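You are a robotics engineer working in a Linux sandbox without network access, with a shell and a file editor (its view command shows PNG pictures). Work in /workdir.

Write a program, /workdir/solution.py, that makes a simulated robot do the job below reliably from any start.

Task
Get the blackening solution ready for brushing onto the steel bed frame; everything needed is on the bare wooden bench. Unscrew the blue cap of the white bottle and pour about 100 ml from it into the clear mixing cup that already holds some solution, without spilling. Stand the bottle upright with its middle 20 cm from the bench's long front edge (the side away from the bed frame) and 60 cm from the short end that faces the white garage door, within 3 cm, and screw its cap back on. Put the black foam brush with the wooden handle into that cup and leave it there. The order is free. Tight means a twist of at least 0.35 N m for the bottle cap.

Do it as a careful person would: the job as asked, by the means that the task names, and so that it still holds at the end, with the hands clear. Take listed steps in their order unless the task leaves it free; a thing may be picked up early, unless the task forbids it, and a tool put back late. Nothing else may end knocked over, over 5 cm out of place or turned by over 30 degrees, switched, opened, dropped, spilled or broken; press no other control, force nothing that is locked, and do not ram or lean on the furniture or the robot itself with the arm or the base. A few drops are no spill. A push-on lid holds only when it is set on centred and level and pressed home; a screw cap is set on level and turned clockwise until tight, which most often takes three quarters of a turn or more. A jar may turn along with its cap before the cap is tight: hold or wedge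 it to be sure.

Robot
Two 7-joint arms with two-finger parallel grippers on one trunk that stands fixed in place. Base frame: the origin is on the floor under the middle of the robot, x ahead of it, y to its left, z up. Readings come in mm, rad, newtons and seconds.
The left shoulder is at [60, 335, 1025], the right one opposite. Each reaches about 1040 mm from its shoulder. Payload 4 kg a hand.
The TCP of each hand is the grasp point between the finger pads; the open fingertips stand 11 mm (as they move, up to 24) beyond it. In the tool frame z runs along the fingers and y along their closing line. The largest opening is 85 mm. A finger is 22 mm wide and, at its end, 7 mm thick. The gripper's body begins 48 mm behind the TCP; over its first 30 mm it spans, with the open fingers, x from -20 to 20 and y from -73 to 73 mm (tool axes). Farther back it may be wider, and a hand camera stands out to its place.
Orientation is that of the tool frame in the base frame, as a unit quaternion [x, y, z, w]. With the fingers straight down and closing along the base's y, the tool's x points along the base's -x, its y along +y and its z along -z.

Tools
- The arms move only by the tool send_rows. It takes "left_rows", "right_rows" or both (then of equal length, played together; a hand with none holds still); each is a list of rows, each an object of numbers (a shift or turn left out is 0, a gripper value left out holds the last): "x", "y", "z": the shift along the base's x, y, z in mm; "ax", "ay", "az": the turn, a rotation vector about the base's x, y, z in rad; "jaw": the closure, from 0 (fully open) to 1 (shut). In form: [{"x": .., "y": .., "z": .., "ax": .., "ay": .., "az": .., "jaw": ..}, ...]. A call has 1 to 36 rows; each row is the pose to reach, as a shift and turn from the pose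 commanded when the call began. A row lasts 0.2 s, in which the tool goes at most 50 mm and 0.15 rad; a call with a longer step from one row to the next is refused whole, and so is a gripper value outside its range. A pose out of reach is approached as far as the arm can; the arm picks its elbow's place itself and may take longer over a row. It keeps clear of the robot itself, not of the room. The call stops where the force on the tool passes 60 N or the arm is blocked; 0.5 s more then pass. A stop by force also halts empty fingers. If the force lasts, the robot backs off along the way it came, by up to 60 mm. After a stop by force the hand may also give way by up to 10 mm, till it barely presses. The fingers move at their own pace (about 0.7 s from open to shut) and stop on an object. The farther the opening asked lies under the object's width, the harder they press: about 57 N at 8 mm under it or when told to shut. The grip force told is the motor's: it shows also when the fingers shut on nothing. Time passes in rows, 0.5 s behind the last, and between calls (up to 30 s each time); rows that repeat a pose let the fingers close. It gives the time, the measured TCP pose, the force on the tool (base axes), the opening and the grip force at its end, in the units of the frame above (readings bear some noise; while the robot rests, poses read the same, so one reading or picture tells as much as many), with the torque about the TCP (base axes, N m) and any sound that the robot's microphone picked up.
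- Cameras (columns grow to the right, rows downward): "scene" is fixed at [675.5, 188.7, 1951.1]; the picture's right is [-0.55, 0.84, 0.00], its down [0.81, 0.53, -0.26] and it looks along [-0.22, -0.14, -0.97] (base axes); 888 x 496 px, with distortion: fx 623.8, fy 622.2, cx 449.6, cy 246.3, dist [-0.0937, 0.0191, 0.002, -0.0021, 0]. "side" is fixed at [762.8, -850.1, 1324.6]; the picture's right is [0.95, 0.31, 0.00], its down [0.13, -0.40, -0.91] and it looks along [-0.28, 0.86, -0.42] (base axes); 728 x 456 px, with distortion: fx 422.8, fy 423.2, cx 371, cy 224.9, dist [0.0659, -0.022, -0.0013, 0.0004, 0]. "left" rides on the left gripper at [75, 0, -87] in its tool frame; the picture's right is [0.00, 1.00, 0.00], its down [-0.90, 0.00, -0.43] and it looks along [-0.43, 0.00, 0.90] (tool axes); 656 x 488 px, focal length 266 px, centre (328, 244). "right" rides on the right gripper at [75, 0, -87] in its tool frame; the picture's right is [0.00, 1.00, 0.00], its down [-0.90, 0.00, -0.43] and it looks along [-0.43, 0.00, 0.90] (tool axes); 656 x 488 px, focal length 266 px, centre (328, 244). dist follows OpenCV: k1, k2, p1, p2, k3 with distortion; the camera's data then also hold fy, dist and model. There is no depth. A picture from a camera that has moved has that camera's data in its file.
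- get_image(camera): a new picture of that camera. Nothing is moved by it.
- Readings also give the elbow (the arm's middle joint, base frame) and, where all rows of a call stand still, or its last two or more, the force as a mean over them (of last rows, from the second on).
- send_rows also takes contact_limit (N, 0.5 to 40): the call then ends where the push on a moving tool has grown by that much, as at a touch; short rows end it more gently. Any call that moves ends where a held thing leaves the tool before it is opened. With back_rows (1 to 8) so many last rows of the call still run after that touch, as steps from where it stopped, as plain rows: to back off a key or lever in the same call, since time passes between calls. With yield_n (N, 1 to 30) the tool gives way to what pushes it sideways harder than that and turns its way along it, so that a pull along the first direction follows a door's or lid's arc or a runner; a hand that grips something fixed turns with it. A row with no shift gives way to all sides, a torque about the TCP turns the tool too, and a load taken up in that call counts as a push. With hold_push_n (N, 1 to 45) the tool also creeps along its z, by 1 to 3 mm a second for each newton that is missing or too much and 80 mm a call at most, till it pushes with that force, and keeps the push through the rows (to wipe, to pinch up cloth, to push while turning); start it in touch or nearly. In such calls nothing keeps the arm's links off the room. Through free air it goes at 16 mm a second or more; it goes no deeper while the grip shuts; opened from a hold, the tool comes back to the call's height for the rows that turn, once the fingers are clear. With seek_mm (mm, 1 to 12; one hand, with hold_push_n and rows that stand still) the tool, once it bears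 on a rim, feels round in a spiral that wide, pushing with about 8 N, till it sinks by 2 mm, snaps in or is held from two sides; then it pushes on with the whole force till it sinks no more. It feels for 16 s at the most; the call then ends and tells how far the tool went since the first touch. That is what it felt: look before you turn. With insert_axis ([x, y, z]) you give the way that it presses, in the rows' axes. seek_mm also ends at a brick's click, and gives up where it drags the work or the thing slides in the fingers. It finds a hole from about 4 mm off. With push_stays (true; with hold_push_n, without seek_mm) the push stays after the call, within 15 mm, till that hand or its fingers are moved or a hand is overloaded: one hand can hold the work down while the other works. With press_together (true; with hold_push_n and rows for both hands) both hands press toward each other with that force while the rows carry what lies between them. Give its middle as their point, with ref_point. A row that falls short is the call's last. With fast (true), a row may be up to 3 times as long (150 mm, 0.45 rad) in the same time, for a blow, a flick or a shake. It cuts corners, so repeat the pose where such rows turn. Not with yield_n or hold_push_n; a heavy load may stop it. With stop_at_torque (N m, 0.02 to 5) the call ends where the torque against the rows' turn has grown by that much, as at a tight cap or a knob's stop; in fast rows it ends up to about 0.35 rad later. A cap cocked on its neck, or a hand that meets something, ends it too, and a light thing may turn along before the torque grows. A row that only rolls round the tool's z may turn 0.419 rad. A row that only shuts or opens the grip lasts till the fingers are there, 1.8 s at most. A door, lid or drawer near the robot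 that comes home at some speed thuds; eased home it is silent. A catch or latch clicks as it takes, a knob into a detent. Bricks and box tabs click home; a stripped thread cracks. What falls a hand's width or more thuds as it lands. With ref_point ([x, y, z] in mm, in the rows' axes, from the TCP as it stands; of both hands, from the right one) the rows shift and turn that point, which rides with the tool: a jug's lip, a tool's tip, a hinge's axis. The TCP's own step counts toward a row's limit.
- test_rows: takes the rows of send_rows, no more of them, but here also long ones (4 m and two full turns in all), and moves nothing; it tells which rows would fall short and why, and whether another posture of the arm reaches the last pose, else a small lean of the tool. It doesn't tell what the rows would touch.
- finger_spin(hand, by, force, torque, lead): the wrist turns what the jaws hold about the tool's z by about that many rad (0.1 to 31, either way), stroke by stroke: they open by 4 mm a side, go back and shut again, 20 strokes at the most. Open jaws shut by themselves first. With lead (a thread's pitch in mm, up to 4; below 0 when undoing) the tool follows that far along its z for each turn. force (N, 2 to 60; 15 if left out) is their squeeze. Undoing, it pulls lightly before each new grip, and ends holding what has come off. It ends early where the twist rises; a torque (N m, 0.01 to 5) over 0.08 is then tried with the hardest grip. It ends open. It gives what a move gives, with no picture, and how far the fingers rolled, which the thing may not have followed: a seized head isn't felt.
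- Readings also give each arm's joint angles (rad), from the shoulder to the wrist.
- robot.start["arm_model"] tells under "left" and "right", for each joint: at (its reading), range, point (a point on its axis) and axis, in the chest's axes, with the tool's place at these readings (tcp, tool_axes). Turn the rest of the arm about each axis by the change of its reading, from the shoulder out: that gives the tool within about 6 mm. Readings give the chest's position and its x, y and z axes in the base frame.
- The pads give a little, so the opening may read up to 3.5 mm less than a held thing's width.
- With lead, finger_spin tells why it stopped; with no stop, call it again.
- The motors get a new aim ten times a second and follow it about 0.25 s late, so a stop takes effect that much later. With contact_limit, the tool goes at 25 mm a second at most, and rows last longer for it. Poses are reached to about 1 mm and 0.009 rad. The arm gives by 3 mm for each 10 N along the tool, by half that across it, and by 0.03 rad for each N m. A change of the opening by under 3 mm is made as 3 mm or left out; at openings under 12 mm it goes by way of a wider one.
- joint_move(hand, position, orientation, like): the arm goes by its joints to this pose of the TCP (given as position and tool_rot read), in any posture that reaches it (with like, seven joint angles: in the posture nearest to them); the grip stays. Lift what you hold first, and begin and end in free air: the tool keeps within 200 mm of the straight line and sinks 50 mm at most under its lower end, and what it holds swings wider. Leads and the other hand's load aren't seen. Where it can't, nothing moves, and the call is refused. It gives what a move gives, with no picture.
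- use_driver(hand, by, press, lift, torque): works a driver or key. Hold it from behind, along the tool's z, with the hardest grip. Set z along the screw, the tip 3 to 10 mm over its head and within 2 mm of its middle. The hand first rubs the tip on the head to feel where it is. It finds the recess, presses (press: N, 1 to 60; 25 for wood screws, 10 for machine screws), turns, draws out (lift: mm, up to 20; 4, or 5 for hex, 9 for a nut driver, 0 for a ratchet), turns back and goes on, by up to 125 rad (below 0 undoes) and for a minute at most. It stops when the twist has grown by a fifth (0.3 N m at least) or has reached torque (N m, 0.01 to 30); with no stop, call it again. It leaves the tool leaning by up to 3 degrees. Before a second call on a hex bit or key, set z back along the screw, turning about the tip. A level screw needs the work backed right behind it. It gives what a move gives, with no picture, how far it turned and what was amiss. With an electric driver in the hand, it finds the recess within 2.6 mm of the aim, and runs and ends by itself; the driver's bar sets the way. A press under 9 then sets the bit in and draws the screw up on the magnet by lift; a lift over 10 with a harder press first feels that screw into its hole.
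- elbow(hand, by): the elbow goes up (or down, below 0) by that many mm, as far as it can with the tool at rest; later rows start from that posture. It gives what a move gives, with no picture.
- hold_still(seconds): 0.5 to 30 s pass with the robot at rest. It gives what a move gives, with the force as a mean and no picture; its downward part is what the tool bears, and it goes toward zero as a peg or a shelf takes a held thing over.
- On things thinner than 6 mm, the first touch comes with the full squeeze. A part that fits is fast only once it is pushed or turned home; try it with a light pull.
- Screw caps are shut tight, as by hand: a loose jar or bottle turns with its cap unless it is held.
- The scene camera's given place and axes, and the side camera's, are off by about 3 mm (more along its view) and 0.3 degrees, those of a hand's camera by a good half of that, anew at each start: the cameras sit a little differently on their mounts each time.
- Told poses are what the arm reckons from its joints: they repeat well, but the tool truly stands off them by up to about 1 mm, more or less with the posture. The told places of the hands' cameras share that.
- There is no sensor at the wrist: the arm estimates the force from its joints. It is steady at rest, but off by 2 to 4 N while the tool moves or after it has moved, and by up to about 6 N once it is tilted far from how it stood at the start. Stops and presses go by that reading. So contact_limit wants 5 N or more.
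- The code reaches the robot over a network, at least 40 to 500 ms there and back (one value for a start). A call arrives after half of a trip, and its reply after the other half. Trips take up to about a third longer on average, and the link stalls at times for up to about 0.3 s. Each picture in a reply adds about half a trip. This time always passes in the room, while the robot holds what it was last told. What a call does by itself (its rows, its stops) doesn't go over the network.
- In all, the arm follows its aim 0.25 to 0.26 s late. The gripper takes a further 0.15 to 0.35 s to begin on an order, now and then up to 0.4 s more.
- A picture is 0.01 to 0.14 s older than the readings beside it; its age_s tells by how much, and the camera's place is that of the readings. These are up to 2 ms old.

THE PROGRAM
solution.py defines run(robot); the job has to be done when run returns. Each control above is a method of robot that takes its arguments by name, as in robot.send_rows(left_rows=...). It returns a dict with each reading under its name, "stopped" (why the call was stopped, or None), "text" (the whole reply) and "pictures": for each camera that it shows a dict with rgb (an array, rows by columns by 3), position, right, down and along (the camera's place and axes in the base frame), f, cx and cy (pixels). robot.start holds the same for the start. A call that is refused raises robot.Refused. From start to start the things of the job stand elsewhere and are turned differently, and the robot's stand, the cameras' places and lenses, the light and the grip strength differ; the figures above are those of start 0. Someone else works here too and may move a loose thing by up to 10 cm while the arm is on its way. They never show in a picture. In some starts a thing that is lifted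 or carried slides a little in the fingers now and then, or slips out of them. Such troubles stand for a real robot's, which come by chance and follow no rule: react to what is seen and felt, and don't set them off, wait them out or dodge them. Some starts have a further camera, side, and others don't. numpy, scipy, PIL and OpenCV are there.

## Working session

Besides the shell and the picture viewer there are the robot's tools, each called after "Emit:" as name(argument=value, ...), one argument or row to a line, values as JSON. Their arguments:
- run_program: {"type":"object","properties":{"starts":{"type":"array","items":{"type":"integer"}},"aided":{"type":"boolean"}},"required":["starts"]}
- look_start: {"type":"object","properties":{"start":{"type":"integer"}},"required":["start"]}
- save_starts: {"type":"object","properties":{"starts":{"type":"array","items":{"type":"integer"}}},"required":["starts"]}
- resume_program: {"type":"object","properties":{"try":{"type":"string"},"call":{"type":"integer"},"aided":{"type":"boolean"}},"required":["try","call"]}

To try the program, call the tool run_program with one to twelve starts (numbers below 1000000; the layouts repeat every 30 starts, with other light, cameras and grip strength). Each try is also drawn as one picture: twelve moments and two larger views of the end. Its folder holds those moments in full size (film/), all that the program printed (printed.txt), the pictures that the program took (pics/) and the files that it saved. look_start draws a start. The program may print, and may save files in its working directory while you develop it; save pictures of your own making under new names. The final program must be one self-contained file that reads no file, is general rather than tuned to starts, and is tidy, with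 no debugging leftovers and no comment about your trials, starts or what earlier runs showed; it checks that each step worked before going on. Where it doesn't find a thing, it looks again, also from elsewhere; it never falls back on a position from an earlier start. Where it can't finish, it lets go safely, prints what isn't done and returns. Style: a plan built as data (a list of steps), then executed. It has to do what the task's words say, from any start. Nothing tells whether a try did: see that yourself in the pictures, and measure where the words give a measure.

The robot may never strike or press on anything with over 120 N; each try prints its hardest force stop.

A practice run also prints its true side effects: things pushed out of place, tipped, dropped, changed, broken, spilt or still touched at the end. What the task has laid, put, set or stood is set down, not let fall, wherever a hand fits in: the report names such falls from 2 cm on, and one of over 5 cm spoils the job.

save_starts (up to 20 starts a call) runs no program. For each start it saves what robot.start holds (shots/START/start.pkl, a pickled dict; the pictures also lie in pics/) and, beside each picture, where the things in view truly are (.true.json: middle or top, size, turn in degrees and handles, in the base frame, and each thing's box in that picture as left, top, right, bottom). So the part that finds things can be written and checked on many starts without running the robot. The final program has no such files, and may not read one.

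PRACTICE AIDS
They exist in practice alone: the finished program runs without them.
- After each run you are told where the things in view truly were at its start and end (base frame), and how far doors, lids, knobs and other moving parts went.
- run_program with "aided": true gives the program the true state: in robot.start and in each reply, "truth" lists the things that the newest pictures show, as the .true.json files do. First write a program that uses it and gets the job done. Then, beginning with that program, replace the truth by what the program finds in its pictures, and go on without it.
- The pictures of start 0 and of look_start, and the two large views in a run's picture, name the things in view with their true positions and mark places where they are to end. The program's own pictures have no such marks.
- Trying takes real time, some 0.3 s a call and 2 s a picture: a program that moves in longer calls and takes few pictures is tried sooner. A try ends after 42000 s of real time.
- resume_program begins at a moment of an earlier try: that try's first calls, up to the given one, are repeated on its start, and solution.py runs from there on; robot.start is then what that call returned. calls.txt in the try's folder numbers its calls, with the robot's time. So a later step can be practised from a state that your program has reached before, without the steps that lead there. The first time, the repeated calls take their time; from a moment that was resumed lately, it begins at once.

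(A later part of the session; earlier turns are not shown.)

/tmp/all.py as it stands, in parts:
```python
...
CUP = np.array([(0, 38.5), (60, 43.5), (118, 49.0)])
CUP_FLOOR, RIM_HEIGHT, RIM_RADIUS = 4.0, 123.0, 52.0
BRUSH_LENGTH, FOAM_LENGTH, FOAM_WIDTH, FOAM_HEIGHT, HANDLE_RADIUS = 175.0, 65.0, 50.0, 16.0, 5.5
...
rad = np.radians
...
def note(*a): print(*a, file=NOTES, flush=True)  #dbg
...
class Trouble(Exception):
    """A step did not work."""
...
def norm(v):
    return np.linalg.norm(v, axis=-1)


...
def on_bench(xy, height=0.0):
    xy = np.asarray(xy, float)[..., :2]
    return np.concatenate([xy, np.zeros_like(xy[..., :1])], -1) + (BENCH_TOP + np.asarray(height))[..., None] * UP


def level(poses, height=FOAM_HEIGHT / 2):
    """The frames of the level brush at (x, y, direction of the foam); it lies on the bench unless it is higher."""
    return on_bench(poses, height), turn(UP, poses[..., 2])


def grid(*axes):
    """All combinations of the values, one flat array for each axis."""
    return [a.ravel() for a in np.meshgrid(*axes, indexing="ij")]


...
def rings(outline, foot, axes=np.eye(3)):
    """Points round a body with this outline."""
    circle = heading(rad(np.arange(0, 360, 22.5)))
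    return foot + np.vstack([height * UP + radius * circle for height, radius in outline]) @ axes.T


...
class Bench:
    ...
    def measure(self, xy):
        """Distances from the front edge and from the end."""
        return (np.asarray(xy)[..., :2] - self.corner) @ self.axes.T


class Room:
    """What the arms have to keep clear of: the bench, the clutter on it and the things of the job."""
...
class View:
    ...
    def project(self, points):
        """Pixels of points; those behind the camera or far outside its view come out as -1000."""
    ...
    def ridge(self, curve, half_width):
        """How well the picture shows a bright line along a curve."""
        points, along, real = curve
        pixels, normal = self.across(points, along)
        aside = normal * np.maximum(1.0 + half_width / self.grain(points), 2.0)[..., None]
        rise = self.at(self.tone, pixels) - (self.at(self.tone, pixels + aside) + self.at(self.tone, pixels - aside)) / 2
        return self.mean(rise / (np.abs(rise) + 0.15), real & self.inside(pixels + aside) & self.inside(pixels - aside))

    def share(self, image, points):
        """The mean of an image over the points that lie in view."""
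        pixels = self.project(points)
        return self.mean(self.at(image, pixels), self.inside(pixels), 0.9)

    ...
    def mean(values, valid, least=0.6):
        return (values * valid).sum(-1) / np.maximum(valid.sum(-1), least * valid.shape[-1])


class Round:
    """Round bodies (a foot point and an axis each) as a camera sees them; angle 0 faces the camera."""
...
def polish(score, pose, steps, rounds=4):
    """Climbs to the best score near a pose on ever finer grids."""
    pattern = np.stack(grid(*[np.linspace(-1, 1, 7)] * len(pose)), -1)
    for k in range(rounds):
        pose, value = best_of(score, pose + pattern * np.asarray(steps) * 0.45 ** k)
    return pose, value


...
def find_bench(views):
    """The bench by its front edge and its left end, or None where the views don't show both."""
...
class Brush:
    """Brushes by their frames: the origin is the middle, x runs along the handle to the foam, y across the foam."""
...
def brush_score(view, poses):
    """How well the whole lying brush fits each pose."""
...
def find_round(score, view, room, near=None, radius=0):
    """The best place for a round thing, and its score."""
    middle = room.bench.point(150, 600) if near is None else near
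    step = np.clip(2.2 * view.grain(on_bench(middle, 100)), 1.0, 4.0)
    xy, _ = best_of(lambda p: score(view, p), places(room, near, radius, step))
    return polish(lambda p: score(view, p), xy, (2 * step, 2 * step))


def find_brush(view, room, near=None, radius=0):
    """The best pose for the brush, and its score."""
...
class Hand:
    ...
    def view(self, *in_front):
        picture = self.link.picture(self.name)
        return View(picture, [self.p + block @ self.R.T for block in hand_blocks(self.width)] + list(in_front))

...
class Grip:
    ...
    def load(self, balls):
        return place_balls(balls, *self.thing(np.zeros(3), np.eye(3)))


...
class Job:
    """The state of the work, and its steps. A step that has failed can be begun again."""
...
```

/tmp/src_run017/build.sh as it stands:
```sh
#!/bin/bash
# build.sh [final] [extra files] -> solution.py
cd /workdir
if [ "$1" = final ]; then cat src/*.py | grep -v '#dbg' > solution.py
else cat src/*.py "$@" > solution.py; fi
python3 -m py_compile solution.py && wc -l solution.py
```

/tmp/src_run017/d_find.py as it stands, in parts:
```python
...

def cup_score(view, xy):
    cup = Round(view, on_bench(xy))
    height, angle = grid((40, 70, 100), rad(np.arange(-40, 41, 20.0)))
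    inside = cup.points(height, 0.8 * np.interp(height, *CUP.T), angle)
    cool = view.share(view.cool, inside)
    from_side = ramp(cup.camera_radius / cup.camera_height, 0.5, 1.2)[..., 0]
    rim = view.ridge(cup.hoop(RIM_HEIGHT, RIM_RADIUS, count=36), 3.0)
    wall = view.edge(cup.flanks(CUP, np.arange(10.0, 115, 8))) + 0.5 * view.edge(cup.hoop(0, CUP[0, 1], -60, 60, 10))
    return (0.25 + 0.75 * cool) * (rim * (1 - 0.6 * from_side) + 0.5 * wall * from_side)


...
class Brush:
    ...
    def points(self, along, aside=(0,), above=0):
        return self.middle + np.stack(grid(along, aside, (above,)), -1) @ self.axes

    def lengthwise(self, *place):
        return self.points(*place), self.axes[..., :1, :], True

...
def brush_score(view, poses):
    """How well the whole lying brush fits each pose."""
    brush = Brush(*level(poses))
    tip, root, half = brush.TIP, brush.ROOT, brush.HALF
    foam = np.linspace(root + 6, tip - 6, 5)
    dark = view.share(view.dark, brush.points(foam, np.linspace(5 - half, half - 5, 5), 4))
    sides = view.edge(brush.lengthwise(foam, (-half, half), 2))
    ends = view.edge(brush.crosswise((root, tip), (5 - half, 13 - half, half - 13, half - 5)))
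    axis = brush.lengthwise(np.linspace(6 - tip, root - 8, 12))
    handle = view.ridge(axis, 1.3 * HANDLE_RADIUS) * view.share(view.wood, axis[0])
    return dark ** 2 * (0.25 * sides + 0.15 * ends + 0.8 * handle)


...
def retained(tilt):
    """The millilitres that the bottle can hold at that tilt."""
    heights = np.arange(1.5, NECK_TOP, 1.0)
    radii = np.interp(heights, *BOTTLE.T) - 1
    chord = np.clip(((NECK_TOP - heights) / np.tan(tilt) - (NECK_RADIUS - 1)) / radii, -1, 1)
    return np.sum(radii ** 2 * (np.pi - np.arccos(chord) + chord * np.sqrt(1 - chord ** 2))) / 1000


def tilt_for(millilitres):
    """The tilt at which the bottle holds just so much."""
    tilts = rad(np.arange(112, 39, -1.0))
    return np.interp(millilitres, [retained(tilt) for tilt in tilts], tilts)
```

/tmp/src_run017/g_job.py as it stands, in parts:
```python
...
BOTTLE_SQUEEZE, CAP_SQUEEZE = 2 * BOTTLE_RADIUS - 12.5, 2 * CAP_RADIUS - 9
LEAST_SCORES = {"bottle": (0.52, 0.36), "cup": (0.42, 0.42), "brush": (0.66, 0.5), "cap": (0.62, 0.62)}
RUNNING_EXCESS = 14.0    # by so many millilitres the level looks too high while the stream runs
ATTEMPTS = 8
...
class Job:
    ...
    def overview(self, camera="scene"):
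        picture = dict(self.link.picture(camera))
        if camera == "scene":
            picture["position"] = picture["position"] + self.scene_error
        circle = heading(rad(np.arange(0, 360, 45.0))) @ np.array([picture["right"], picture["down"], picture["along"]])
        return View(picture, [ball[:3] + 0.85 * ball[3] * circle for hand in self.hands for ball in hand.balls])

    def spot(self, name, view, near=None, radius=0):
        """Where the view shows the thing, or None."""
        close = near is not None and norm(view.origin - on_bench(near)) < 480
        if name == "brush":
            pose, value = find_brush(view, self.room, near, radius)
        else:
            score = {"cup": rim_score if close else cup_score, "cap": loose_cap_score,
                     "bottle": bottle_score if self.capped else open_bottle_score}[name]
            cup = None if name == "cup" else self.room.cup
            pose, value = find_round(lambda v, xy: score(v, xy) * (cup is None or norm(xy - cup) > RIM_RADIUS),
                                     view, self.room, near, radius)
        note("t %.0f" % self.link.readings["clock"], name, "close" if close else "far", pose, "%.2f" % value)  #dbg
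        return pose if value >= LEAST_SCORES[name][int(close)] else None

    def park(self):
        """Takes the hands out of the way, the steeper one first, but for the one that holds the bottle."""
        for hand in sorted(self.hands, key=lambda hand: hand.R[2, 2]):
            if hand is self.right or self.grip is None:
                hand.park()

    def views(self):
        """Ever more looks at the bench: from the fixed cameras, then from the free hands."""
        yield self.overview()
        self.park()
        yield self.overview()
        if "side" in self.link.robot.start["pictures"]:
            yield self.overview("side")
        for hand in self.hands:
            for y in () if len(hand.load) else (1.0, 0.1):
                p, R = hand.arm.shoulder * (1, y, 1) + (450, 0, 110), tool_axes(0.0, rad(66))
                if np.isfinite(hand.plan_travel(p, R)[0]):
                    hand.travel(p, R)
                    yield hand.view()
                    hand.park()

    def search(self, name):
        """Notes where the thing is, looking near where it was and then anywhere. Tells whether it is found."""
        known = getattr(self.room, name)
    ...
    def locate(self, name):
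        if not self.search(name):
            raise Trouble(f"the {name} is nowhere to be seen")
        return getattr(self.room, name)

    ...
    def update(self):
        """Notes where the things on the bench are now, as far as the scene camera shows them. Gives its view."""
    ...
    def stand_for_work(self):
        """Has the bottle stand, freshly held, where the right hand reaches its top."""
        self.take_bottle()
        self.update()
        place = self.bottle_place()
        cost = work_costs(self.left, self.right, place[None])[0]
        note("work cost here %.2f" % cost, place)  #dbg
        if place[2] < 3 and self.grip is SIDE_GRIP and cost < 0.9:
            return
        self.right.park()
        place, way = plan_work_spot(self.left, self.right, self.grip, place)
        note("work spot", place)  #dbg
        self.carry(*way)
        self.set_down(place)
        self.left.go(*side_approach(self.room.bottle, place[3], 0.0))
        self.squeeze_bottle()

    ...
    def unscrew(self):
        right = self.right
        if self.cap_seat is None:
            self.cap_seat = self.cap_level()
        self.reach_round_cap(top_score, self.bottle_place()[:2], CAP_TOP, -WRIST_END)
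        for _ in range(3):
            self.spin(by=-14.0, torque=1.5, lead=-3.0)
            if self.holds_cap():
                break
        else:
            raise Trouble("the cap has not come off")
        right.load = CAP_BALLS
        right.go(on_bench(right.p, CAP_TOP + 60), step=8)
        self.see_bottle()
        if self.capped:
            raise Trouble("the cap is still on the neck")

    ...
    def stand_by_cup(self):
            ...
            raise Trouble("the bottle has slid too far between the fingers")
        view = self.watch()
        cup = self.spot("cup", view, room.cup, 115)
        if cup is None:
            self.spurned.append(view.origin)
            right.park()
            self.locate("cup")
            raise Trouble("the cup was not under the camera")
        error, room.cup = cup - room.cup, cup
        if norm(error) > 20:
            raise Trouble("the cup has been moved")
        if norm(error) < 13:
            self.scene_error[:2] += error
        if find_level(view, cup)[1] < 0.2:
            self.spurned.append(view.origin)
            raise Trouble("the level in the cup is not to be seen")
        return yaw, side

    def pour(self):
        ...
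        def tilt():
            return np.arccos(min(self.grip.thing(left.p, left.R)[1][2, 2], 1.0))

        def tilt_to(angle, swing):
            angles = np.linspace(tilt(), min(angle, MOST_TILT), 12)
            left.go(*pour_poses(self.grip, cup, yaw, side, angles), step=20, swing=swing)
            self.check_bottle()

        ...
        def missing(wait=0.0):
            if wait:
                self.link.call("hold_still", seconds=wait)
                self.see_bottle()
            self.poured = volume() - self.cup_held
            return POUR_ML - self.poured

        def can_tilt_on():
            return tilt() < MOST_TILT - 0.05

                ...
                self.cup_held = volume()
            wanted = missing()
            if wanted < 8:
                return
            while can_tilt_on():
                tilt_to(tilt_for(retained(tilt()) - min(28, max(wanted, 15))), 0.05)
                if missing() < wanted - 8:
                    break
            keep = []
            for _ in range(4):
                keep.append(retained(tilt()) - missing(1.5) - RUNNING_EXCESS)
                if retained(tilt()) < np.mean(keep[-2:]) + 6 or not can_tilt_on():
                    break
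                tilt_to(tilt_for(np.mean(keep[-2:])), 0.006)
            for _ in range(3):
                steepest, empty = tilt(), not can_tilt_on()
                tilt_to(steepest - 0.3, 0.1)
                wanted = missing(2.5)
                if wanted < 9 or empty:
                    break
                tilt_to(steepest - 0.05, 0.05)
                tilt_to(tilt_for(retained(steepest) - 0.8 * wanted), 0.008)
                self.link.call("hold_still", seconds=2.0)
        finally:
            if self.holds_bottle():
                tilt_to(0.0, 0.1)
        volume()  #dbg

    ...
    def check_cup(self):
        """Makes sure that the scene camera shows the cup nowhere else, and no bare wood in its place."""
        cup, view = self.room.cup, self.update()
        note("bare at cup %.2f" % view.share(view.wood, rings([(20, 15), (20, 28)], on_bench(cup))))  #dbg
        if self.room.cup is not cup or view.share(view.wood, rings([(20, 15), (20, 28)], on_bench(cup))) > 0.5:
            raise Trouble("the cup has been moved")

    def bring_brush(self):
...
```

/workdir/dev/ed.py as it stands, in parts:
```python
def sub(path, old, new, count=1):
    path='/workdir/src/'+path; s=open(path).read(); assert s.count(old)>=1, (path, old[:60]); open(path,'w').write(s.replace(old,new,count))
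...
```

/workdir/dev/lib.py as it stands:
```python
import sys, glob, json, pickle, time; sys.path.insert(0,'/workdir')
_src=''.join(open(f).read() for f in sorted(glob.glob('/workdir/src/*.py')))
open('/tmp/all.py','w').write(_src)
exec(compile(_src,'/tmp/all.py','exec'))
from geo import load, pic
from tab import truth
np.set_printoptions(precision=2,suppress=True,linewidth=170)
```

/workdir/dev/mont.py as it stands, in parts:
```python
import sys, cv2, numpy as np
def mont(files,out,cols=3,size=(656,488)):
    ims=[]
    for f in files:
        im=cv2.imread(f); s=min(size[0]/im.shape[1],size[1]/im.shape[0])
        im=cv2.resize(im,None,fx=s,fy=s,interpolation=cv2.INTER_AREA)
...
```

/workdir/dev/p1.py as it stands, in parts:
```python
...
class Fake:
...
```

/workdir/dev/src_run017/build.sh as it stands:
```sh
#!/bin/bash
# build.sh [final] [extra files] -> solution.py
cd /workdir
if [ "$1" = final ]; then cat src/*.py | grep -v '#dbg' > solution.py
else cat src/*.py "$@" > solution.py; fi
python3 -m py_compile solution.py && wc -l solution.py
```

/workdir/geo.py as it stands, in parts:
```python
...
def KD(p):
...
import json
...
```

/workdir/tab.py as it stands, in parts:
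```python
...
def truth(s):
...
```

```bash
cd /workdir && python3 - <<'EOF'
import sys; sys.path.insert(0,'dev')
from ed import *
sub('d_find.py','''def cup_score(view, xy):
    cup = Round(view, on_bench(xy))
    height, angle = grid((40, 70, 100), rad(np.arange(-40, 41, 20.0)))
    inside = cup.points(height, 0.8 * np.interp(height, *CUP.T), angle)
    cool = view.share(view.cool, inside)
''','''def cup_score(view, xy):
    """How well the cup fits each place, by its rim and its far wall; the liquid may mirror a lamp."""
    cup = Round(view, on_bench(xy))
    height, angle = grid((70, 90, 110), rad(np.arange(140, 221, 20.0)))
    cool = view.share(view.cool, cup.points(height, 0.9 * np.interp(height, *CUP.T), angle))
''')
sub('g_job.py','''        cup, view = self.room.cup, self.update()
        note("bare at cup %.2f" % view.share(view.wood, rings([(20, 15), (20, 28)], on_bench(cup))))  #dbg
        if self.room.cup is not cup or view.share(view.wood, rings([(20, 15), (20, 28)], on_bench(cup))) > 0.5:
''','''        cup, view = self.room.cup, self.update()
        bare = view.share(view.wood, rings([(RIM_HEIGHT - 10, RIM_RADIUS - 8)], on_bench(cup)))
        note("bare at cup %.2f" % bare)  #dbg
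        if self.room.cup is not cup or bare > 0.5:
''')
sub('g_job.py','''        """Ever more looks at the bench: from the fixed cameras, then from the free hands."""
        yield self.overview()
        self.park()
        yield self.overview()
        if "side" in self.link.robot.start["pictures"]:
            yield self.overview("side")
''','''        """Ever more looks at the bench: from above, from the free hands, and from the side."""
        yield self.overview()
        self.park()
        yield self.overview()
''')
sub('g_job.py','''                    yield hand.view()
                    hand.park()
''','''                    yield hand.view()
                    hand.park()
        if "side" in self.link.robot.start["pictures"]:
            yield self.overview("side")
''')
sub('g_job.py','''        self.update()
        if room.cup is None:
            self.locate("cup")
        yaw, side, way, watch''','''        from_above = self.spot("cup", self.update(), room.cup, 125)
        if room.cup is None:
            self.locate("cup")
        yaw, side, way, watch''')
sub('g_job.py','''        error, room.cup = cup - room.cup, cup
        if norm(error) > 20:
            raise Trouble("the cup has been moved")
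        if norm(error) < 13:
            self.scene_error[:2] += error
''','''        shift, room.cup = cup - room.cup, cup
        if norm(shift) > 20:
            raise Trouble("the cup has been moved")
        if from_above is not None and norm(cup - from_above) < 16:
            self.scene_error[:2] += cup - from_above
''')
sub('g_job.py','''            keep = []
            for _ in range(4):
                keep.append(retained(tilt()) - missing(1.5) - RUNNING_EXCESS)
                if retained(tilt()) < np.mean(keep[-2:]) + 6 or not can_tilt_on():
                    break
                tilt_to(tilt_for(np.mean(keep[-2:])), 0.006)
''','''            for _ in range(3):
                wanted = missing(1.5)
                if wanted < 16 or not can_tilt_on():
                    break
                tilt_to(tilt_for(retained(tilt()) - wanted - RUNNING_EXCESS), 0.006)
''')
sub('g_job.py','RUNNING_EXCESS = 14.0','RUNNING_EXCESS = 13.0')
sub('g_job.py','retained(steepest) - 0.8 * wanted','retained(steepest) - 0.7 * wanted')
EOF
src/build.sh; sed -n '/def views/,/def search/p;/def stand_by_cup/,/def holds_brush/p' src/g_job.py
```

```text
2243 solution.py
    def views(self):
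        """Ever more looks at the bench: from above, from the free hands, and from the side."""
        yield self.overview()
        self.park()
        yield self.overview()
        for hand in self.hands:
            for y in () if len(hand.load) else (1.0, 0.1):
                p, R = hand.arm.shoulder * (1, y, 1) + (450, 0, 110), tool_axes(0.0, rad(66))
                if np.isfinite(hand.plan_travel(p, R)[0]):
                    hand.travel(p, R)
                    yield hand.view()
                    hand.park()
        if "side" in self.link.robot.start["pictures"]:
            yield self.overview("side")

    def search(self, name):
    def stand_by_cup(self):
        """Has the bottle beside the cup and the right camera over it. Gives the heading and the side for pouring."""
        left, right, room = self.left, self.right, self.room
        right.park()
        self.take_bottle()
        if self.bottle_slide() > 16:
            self.stand_for_work()
        from_above = self.spot("cup", self.update(), room.cup, 125)
        if room.cup is None:
            self.locate("cup")
        yaw, side, way, watch = plan_pour(left, right, self.grip, self.bottle_place(), self.spurned)
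        self.carry(*way)
        left.go(*pour_poses(self.grip, room.cup, yaw, side, 0.0), step=15)
        right.travel(*watch)
        self.see_bottle()
        if self.bottle_slide() > 16:
            raise Trouble("the bottle has slid too far between the fingers")
        view = self.watch()
        cup = self.spot("cup", view, room.cup, 115)
        if cup is None:
            self.spurned.append(view.origin)
            right.park()
            self.locate("cup")
            raise Trouble("the cup was not under the camera")
        shift, room.cup = cup - room.cup, cup
        if norm(shift) > 20:
            raise Trouble("the cup has been moved")
        if from_above is not None and norm(cup - from_above) < 16:
            self.scene_error[:2] += cup - from_above
        if find_level(view, cup)[1] < 0.2:
            self.spurned.append(view.origin)
            raise Trouble("the level in the cup is not to be seen")
        return yaw, side

    def pour(self):
        """Tilts in steps till it runs, then by what is missing; the last word has the level at rest."""
        yaw, side = self.stand_by_cup()
        left, cup = self.left, self.room.cup

        def tilt():
            return np.arccos(min(self.grip.thing(left.p, left.R)[1][2, 2], 1.0))

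        def tilt_to(angle, swing):
            angles = np.linspace(tilt(), min(angle, MOST_TILT), 12)
            left.go(*pour_poses(self.grip, cup, yaw, side, angles), step=20, swing=swing)
            self.check_bottle()

        def volume():
            view = self.watch()
            note("t %.1f tilt %.1f holds %.0f level %.2f clear %.2f cup %.2f" % (self.link.readings["clock"], np.degrees(tilt()), retained(tilt()), *find_level(view, cup), rim_score(view, cup)), "ml %.0f" % (cup_volume(find_level(view, cup)[0]) - (self.cup_held or 0)))  #dbg
            if rim_score(view, cup) < 0.3:
                raise Trouble("the cup is no longer under the bottle")
            return cup_volume(find_level(view, cup)[0])

        def missing(wait=0.0):
            if wait:
                self.link.call("hold_still", seconds=wait)
                self.see_bottle()
            self.poured = volume() - self.cup_held
            return POUR_ML - self.poured

        def can_tilt_on():
            return tilt() < MOST_TILT - 0.05

        try:
            tilt_to(DRY_TILT, 0.08)
            self.see_bottle()
            if self.poured < 8:
                self.cup_held = volume()
            wanted = missing()
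            if wanted < 8:
                return
            while can_tilt_on():
                tilt_to(tilt_for(retained(tilt()) - min(28, max(wanted, 15))), 0.05)
                if missing() < wanted - 8:
                    break
            for _ in range(3):
                wanted = missing(1.5)
                if wanted < 16 or not can_tilt_on():
                    break
                tilt_to(tilt_for(retained(tilt()) - wanted - RUNNING_EXCESS), 0.006)
            for _ in range(3):
                steepest, empty = tilt(), not can_tilt_on()
                tilt_to(steepest - 0.3, 0.1)
                wanted = missing(2.5)
                if wanted < 9 or empty:
                    break
                tilt_to(steepest - 0.05, 0.05)
                tilt_to(tilt_for(retained(steepest) - 0.7 * wanted), 0.008)
                self.link.call("hold_still", seconds=2.0)
        finally:
            if self.holds_bottle():
                tilt_to(0.0, 0.1)
        volume()  #dbg

    # ------------------------------------------------------------ the brush

    def holds_brush(self, hand):
```

```bash
cd /workdir/dev && cat > s3.py <<'EOF'
# the hands' cameras from afar (start pictures): true and best false score of each thing
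from lib import *
import lib; lib.note=lambda *a:None
from p1 import Fake
res={}
for s in eval(sys.argv[1]):
    d=load(s); job=Job(Fake(d)); job.link.readings=dict(d); T=truth(s)
    views=[job.overview(),job.left.view(),job.right.view()]; bench=find_bench(views)
    if bench is None: continue
    room=Room(bench)
    for v in views[1:]:
        for n,k,sc in (('mixing cup','cup',cup_score),('blackener bottle','bottle',bottle_score),('foam brush','brush',None)):
            if n not in T: continue
            t=np.array(T[n]['centre'],float); seen=v.inside(v.project(rings([(0,70),(120 if sc else 0,70)],on_bench(t)))).all()
            pose,val=find_brush(v,room) if sc is None else find_round(sc,v,room)
            ok=norm(pose[:2]-t[:2])<20
            res.setdefault((k,'in view' if seen else 'out','hit' if ok else 'miss'),[]).append(val)
for k,v in sorted(res.items()): print(k,len(v),np.percentile(v,[0,10,50,90,100]))
EOF
export OMP_NUM_THREADS=1 OPENBLAS_NUM_THREADS=1; (python3 s3.py 'range(100,140)' > /tmp/o1.txt 2>&1 & sleep 2; python3 s3.py 'range(140,180)' > /tmp/o2.txt 2>&1; wait); cat /tmp/o1.txt; echo; cat /tmp/o2.txt
```

```text
('bottle', 'in view', 'hit') 15 [0.41 0.62 0.69 0.73 0.78]
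('bottle', 'out', 'hit') 39 [0.19 0.31 0.61 0.72 0.75]
('bottle', 'out', 'miss') 26 [0.11 0.14 0.18 0.24 0.29]
('brush', 'in view', 'hit') 34 [0.61 0.78 0.84 0.89 0.92]
('brush', 'in view', 'miss') 1 [0.59 0.59 0.59 0.59 0.59]
('brush', 'out', 'hit') 19 [0.36 0.44 0.6  0.89 0.93]
('brush', 'out', 'miss') 26 [0.3  0.32 0.4  0.56 0.76]
('cup', 'in view', 'hit') 18 [0.62 0.64 0.71 0.78 0.79]
('cup', 'out', 'hit') 34 [0.38 0.51 0.71 0.81 0.87]
('cup', 'out', 'miss') 28 [0.38 0.4  0.45 0.52 0.53]

('bottle', 'in view', 'hit') 11 [0.42 0.42 0.69 0.73 0.74]
('bottle', 'out', 'hit') 32 [0.3  0.41 0.68 0.73 0.74]
('bottle', 'out', 'miss') 35 [0.13 0.15 0.18 0.25 0.31]
('brush', 'in view', 'hit') 29 [0.57 0.73 0.84 0.87 0.89]
('brush', 'in view', 'miss') 1 [0.85 0.85 0.85 0.85 0.85]
('brush', 'out', 'hit') 15 [0.4  0.45 0.83 0.9  0.92]
('brush', 'out', 'miss') 33 [0.3  0.34 0.4  0.61 0.84]
('cup', 'in view', 'hit') 16 [0.62 0.66 0.76 0.82 0.83]
('cup', 'out', 'hit') 38 [0.46 0.51 0.72 0.8  0.86]
('cup', 'out', 'miss') 24 [0.37 0.4  0.45 0.48 0.56]
```

```bash
cd /workdir && python3 dev/mont.py 2 shots/173/pics/000_scene.png shots/173/pics/000_left.png shots/149/pics/000_scene.png shots/149/pics/000_right.png
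```

```text
(no output)
```

View /workdir/pics/z.png

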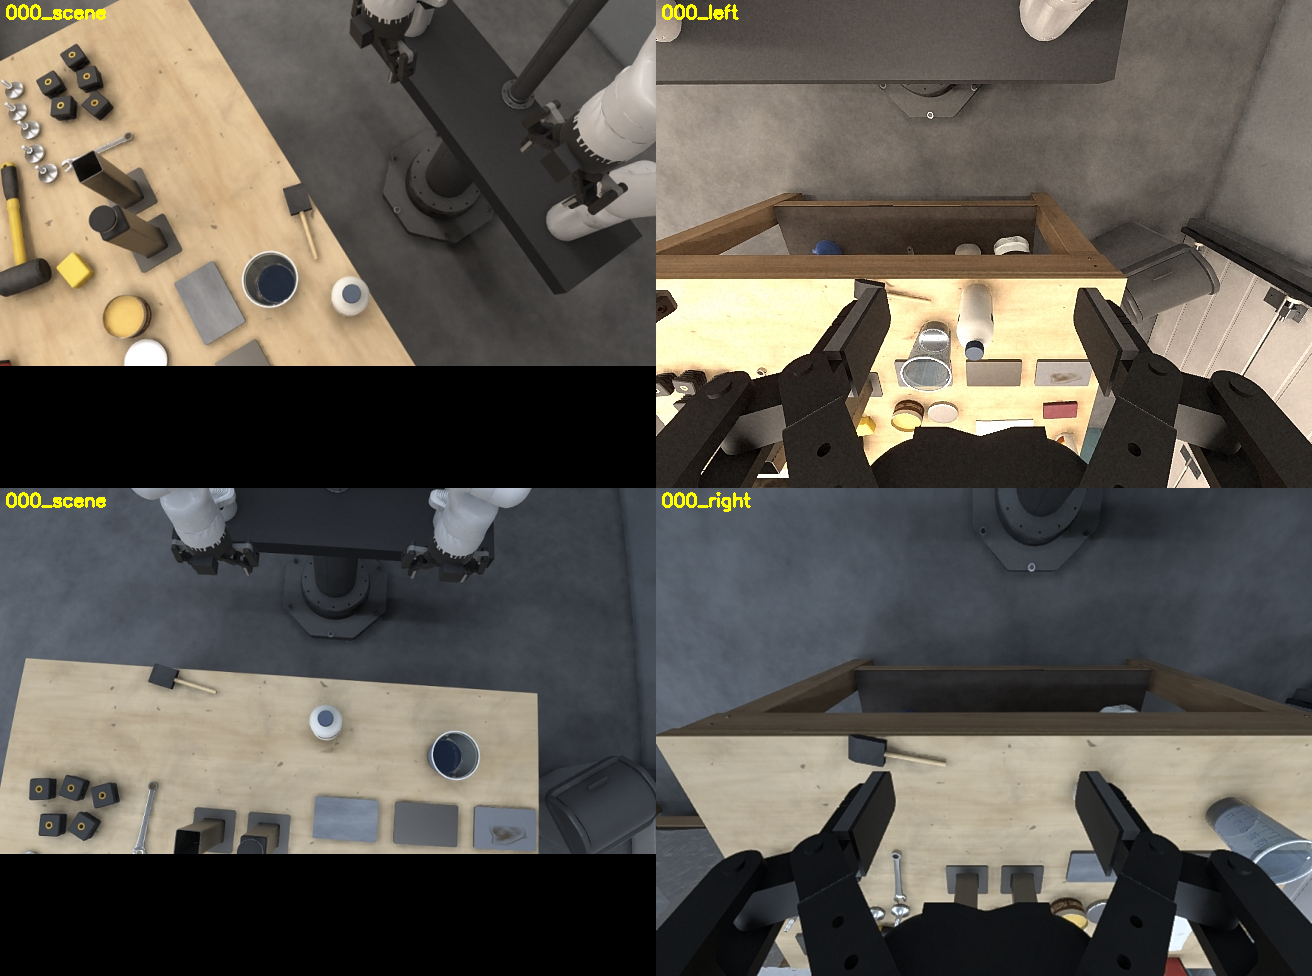

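```bash
cd /workdir/dev && cat > s4.py <<'EOF'
from lib import *
import lib; lib.note=lambda *a:None
from p1 import Fake
ims=[]
for s in eval(sys.argv[1]):
    d=load(s); job=Job(Fake(d)); job.link.readings=dict(d); T=truth(s)
    views=[job.overview(),job.left.view(),job.right.view()]; bench=find_bench(views)
    if bench is None: continue
    room=Room(bench); t=np.array(T['foam brush']['centre'],float)
    for cam,v in zip(('scene','left','right','side'),views+[job.overview('side')]):
        t0=time.time(); pose,val=find_brush(v,room); dt=time.time()-t0
        if norm(pose[:2]-t[:2])>20 and (val>0.6 or cam=='scene'):
            tv=polish(lambda p:brush_score(v,p),np.r_[t[:2],rad(T['foam brush']['yaw'])],(14,14,.15),5)[1]
            print(s,cam,'found',bench.measure(pose),'%.2f'%val,'true',bench.measure(t),'%.2f'%tv,'%.1fs'%dt,flush=True)
            im=d['pictures'][cam]['rgb'][...,::-1].copy(); b=Brush(*level(pose))
            for u in v.project(np.vstack([b.points((-87,-40,0)),b.points((22,87),(-25,25))])): cv2.circle(im,tuple(map(int,u)),1,(0,0,255),-1)
            u=v.project(on_bench(pose)).astype(int); im=cv2.copyMakeBorder(im,70,70,70,70,0)[u[1]:u[1]+140,u[0]:u[0]+140]
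            im=cv2.resize(im,(280,280)); cv2.putText(im,'%d %s %.2f'%(s,cam,val),(3,14),0,0.5,(0,255,255),1); ims.append(im)
ims=ims[:10]+[np.zeros((280,280,3),np.uint8)]*(10-len(ims))
cv2.imwrite(sys.argv[2],np.vstack([np.hstack(ims[:5]),np.hstack(ims[5:10])]))
EOF
export OMP_NUM_THREADS=1 OPENBLAS_NUM_THREADS=1; (python3 s4.py 'range(100,145)' /tmp/a.png > /tmp/o1.txt 2>&1 & sleep 2; python3 s4.py 'range(145,190)' /tmp/b.png > /tmp/o2.txt 2>&1; wait); cat /tmp/o1.txt /tmp/o2.txt; python3 -c "
import cv2,numpy as np; cv2.imwrite('/workdir/pics/z.png',np.vstack([cv2.imread('/tmp/a.png'),cv2.imread('/tmp/b.png')]))"
```

```text
120 side found [170.73 847.6 ] 0.77 true [147.15 865.67] 0.77 0.3s
124 left found [331.45 983.96] 0.63 true [170.51 995.54] 0.04 0.3s
133 right found [242.67 884.4 ] 0.76 true [151.72 895.76] 0.40 0.3s
140 left found [ 166.18 1119.07] 0.85 true [103.18 804.13] 0.69 0.3s
140 right found [194.75 859.01] 0.70 true [103.18 804.13] 0.66 0.3s
144 side found [ 92.5  982.72] 0.80 true [ 82.99 963.28] 0.80 0.3s
148 left found [ 282.34 1143.75] 0.62 true [199.35 855.64] 0.23 0.3s
148 side found [170.01 827.74] 0.60 true [199.35 855.64] 0.35 0.3s
149 scene found [ 349.19 1099.65] 0.50 true [ 29.13 891.71] 0.88 0.3s
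153 side found [172.93 735.75] 0.72 true [159.93 765.06] 0.71 0.3s
159 side found [ 130.37 1048.17] 0.78 true [ 129.97 1027.59] 0.78 0.3s
160 side found [ 115.64 1204.07] 0.73 true [163.18 795.79] 0.71 0.3s
165 side found [284.9 969. ] 0.72 true [204.11 828.61] 0.59 0.3s
171 right found [200.43 898.48] 0.84 true [119.75 913.67] 0.36 0.3s
177 side found [143.29 982.43] 0.82 true [135.77 962.32] 0.82 0.3s
179 right found [  0.51 993.56] 0.74 true [ 36.67 889.99] 0.60 0.3s
```

View /workdir/pics/z.png

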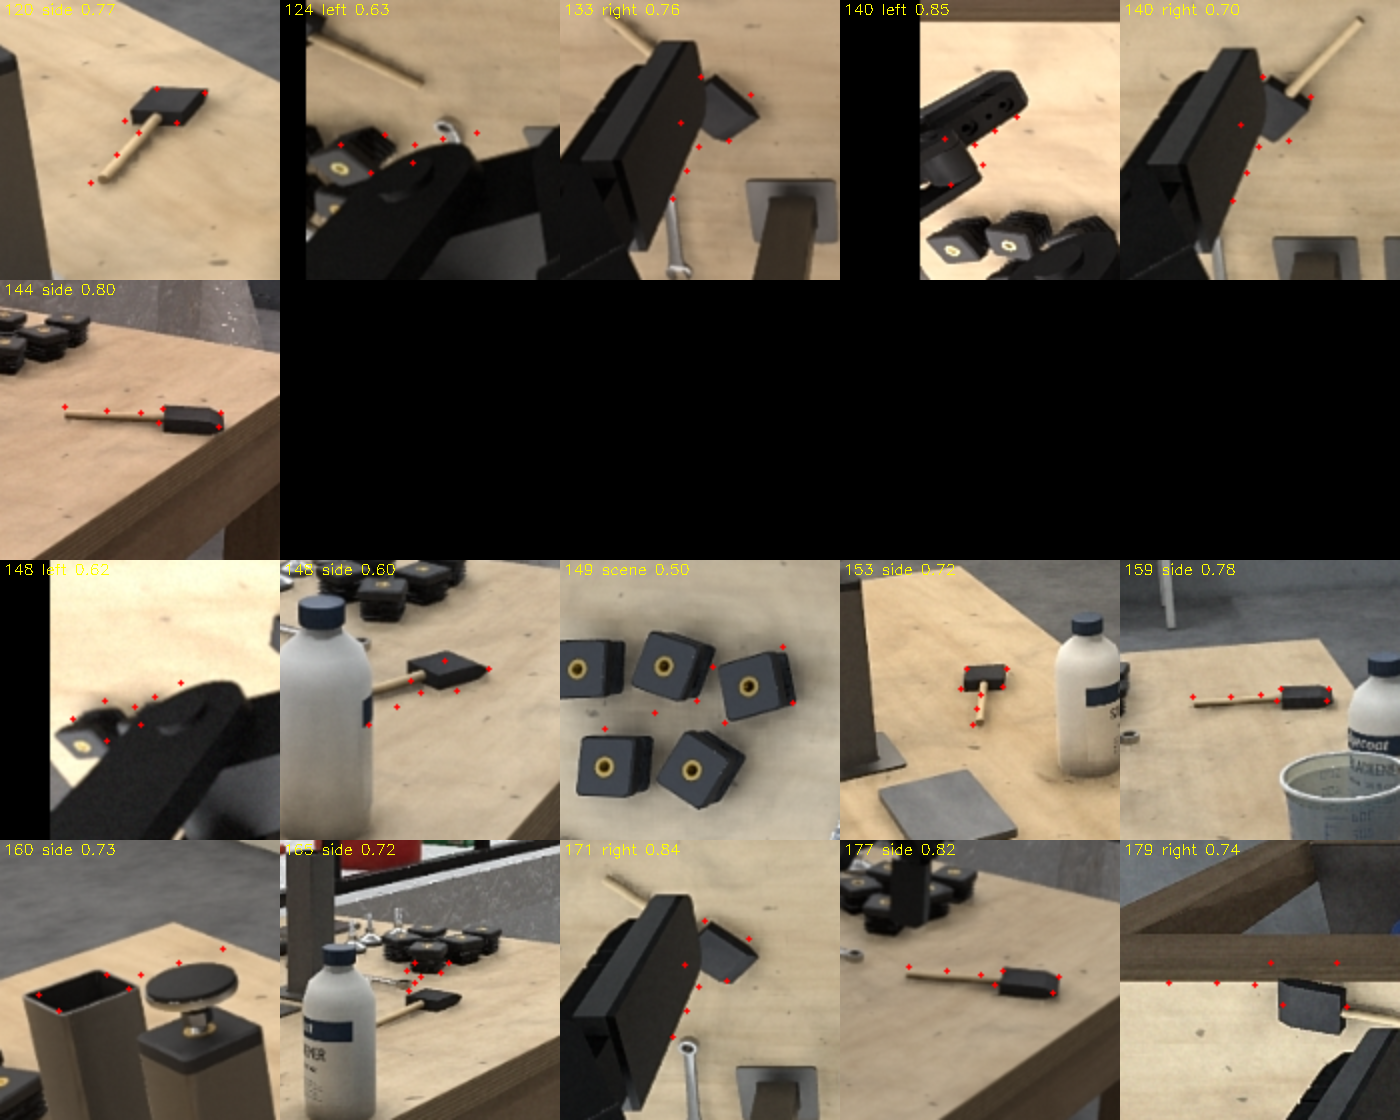

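```bash
cd /workdir && python3 - <<'EOF'
import sys; sys.path.insert(0,'dev')
from ed import *
sub('d_find.py','''    axis = brush.lengthwise(np.linspace(6 - tip, root - 8, 12))
    handle = view.ridge(axis, 1.3 * HANDLE_RADIUS) * view.share(view.wood, axis[0])
''','''    stretch = np.linspace(6 - tip, root - 8, 12)
    flanked = np.maximum(*(view.share(view.dark, brush.points(stretch, (aside,))) for aside in (-14, 14)))
    axis = brush.lengthwise(stretch)
    handle = view.ridge(axis, 1.3 * HANDLE_RADIUS) * view.share(view.wood, axis[0]) * (1 - 0.8 * flanked)
''')
sub('d_find.py','''    for _ in range(4):
        spot = spots[np.argmax(values)]''','''    for _ in range(12):
        spot = spots[np.argmax(values)]''')
sub('g_job.py','''LEAST_SCORES = {"bottle": (0.52, 0.36), "cup": (0.42, 0.42), "brush": (0.66, 0.5), "cap": (0.62, 0.62)}
''','''# What a thing must score to count as seen: anywhere, near where it was, and from close by.
LEAST_SCORES = {"bottle": (0.52, 0.52, 0.36), "cup": (0.58, 0.42, 0.42), "brush": (0.66, 0.6, 0.5), "cap": (0.62, 0.62, 0.62)}
''')
sub('g_job.py','LEAST_SCORES[name][int(close)]','LEAST_SCORES[name][int(near is not None) + int(close)]')
EOF
cd dev; cat > s5.py <<'EOF'
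from lib import *
import lib; lib.note=lambda *a:None
from p1 import Fake
res={}
for s in eval(sys.argv[1]):
    d=load(s); job=Job(Fake(d)); job.link.readings=dict(d); T=truth(s)
    views=[job.overview(),job.left.view(),job.right.view()]; bench=find_bench(views)
    if bench is None: continue
    room=Room(bench); t=np.array(T['foam brush']['centre'],float)
    for cam,v in zip(('scene','hand','hand','side'),views+[job.overview('side')]):
        t0=time.time(); pose,val=find_brush(v,room); res.setdefault((cam,'time'),[]).append(time.time()-t0)
        ok=norm(pose[:2]-t[:2])<35; res.setdefault((cam,'hit' if ok else 'miss'),[]).append(val)
        if cam=='scene':
            v.open[...]=v.open*(np.hypot(*(np.mgrid[:v.size[1],:v.size[0]][::-1]-v.project(t)[:,None,None]))>75)
            res.setdefault((cam,'false'),[]).append(find_brush(v,room)[1])
for k,v in sorted(res.items()): print(k,len(v),np.percentile(v,[0,10,50,90,100]))
EOF
export OMP_NUM_THREADS=1 OPENBLAS_NUM_THREADS=1; (python3 s5.py 'range(100,145)' > /tmp/o1.txt 2>&1 & sleep 2; python3 s5.py 'range(145,190)' > /tmp/o2.txt 2>&1; wait); cat /tmp/o1.txt; echo; cat /tmp/o2.txt
```

```text
('hand', 'hit') 60 [0.37 0.47 0.74 0.85 0.88]
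('hand', 'miss') 30 [0.28 0.31 0.37 0.44 0.76]
('hand', 'time') 90 [0.59 0.88 0.95 1.03 1.07]
('scene', 'false') 45 [0.25 0.33 0.4  0.47 0.59]
('scene', 'hit') 45 [0.72 0.81 0.86 0.89 0.92]
('scene', 'time') 45 [0.85 0.87 0.95 1.03 1.1 ]
('side', 'hit') 38 [0.59 0.62 0.76 0.85 0.86]
('side', 'miss') 7 [0.18 0.31 0.48 0.66 0.73]
('side', 'time') 45 [0.13 0.86 0.96 1.02 1.05]

('hand', 'hit') 56 [0.37 0.44 0.77 0.85 0.88]
('hand', 'miss') 32 [0.31 0.33 0.37 0.43 0.83]
('hand', 'time') 88 [0.85 0.87 0.98 1.05 1.09]
('scene', 'false') 44 [0.25 0.35 0.4  0.45 0.51]
('scene', 'hit') 44 [0.76 0.82 0.87 0.9  0.92]
('scene', 'time') 44 [0.84 0.87 0.98 1.04 1.09]
('side', 'hit') 39 [0.43 0.66 0.75 0.85 0.91]
('side', 'miss') 5 [0.42 0.5  0.64 0.7  0.73]
('side', 'time') 44 [0.85 0.87 0.97 1.03 1.09]
```

```bash
cd /workdir && wc -l src/*.py && cat src/build.sh
```

```text
   134 src/a_head.py
   138 src/b_arm.py
   180 src/c_view.py
   341 src/d_find.py
   227 src/e_hand.py
   424 src/f_plan.py
   802 src/g_job.py
  2246 total
#!/bin/bash
# build.sh [final] [extra files] -> solution.py
cd /workdir
if [ "$1" = final ]; then cat src/*.py | grep -v '#dbg' > solution.py
else cat src/*.py "$@" > solution.py; fi
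python3 -m py_compile solution.py && wc -l solution.py
```

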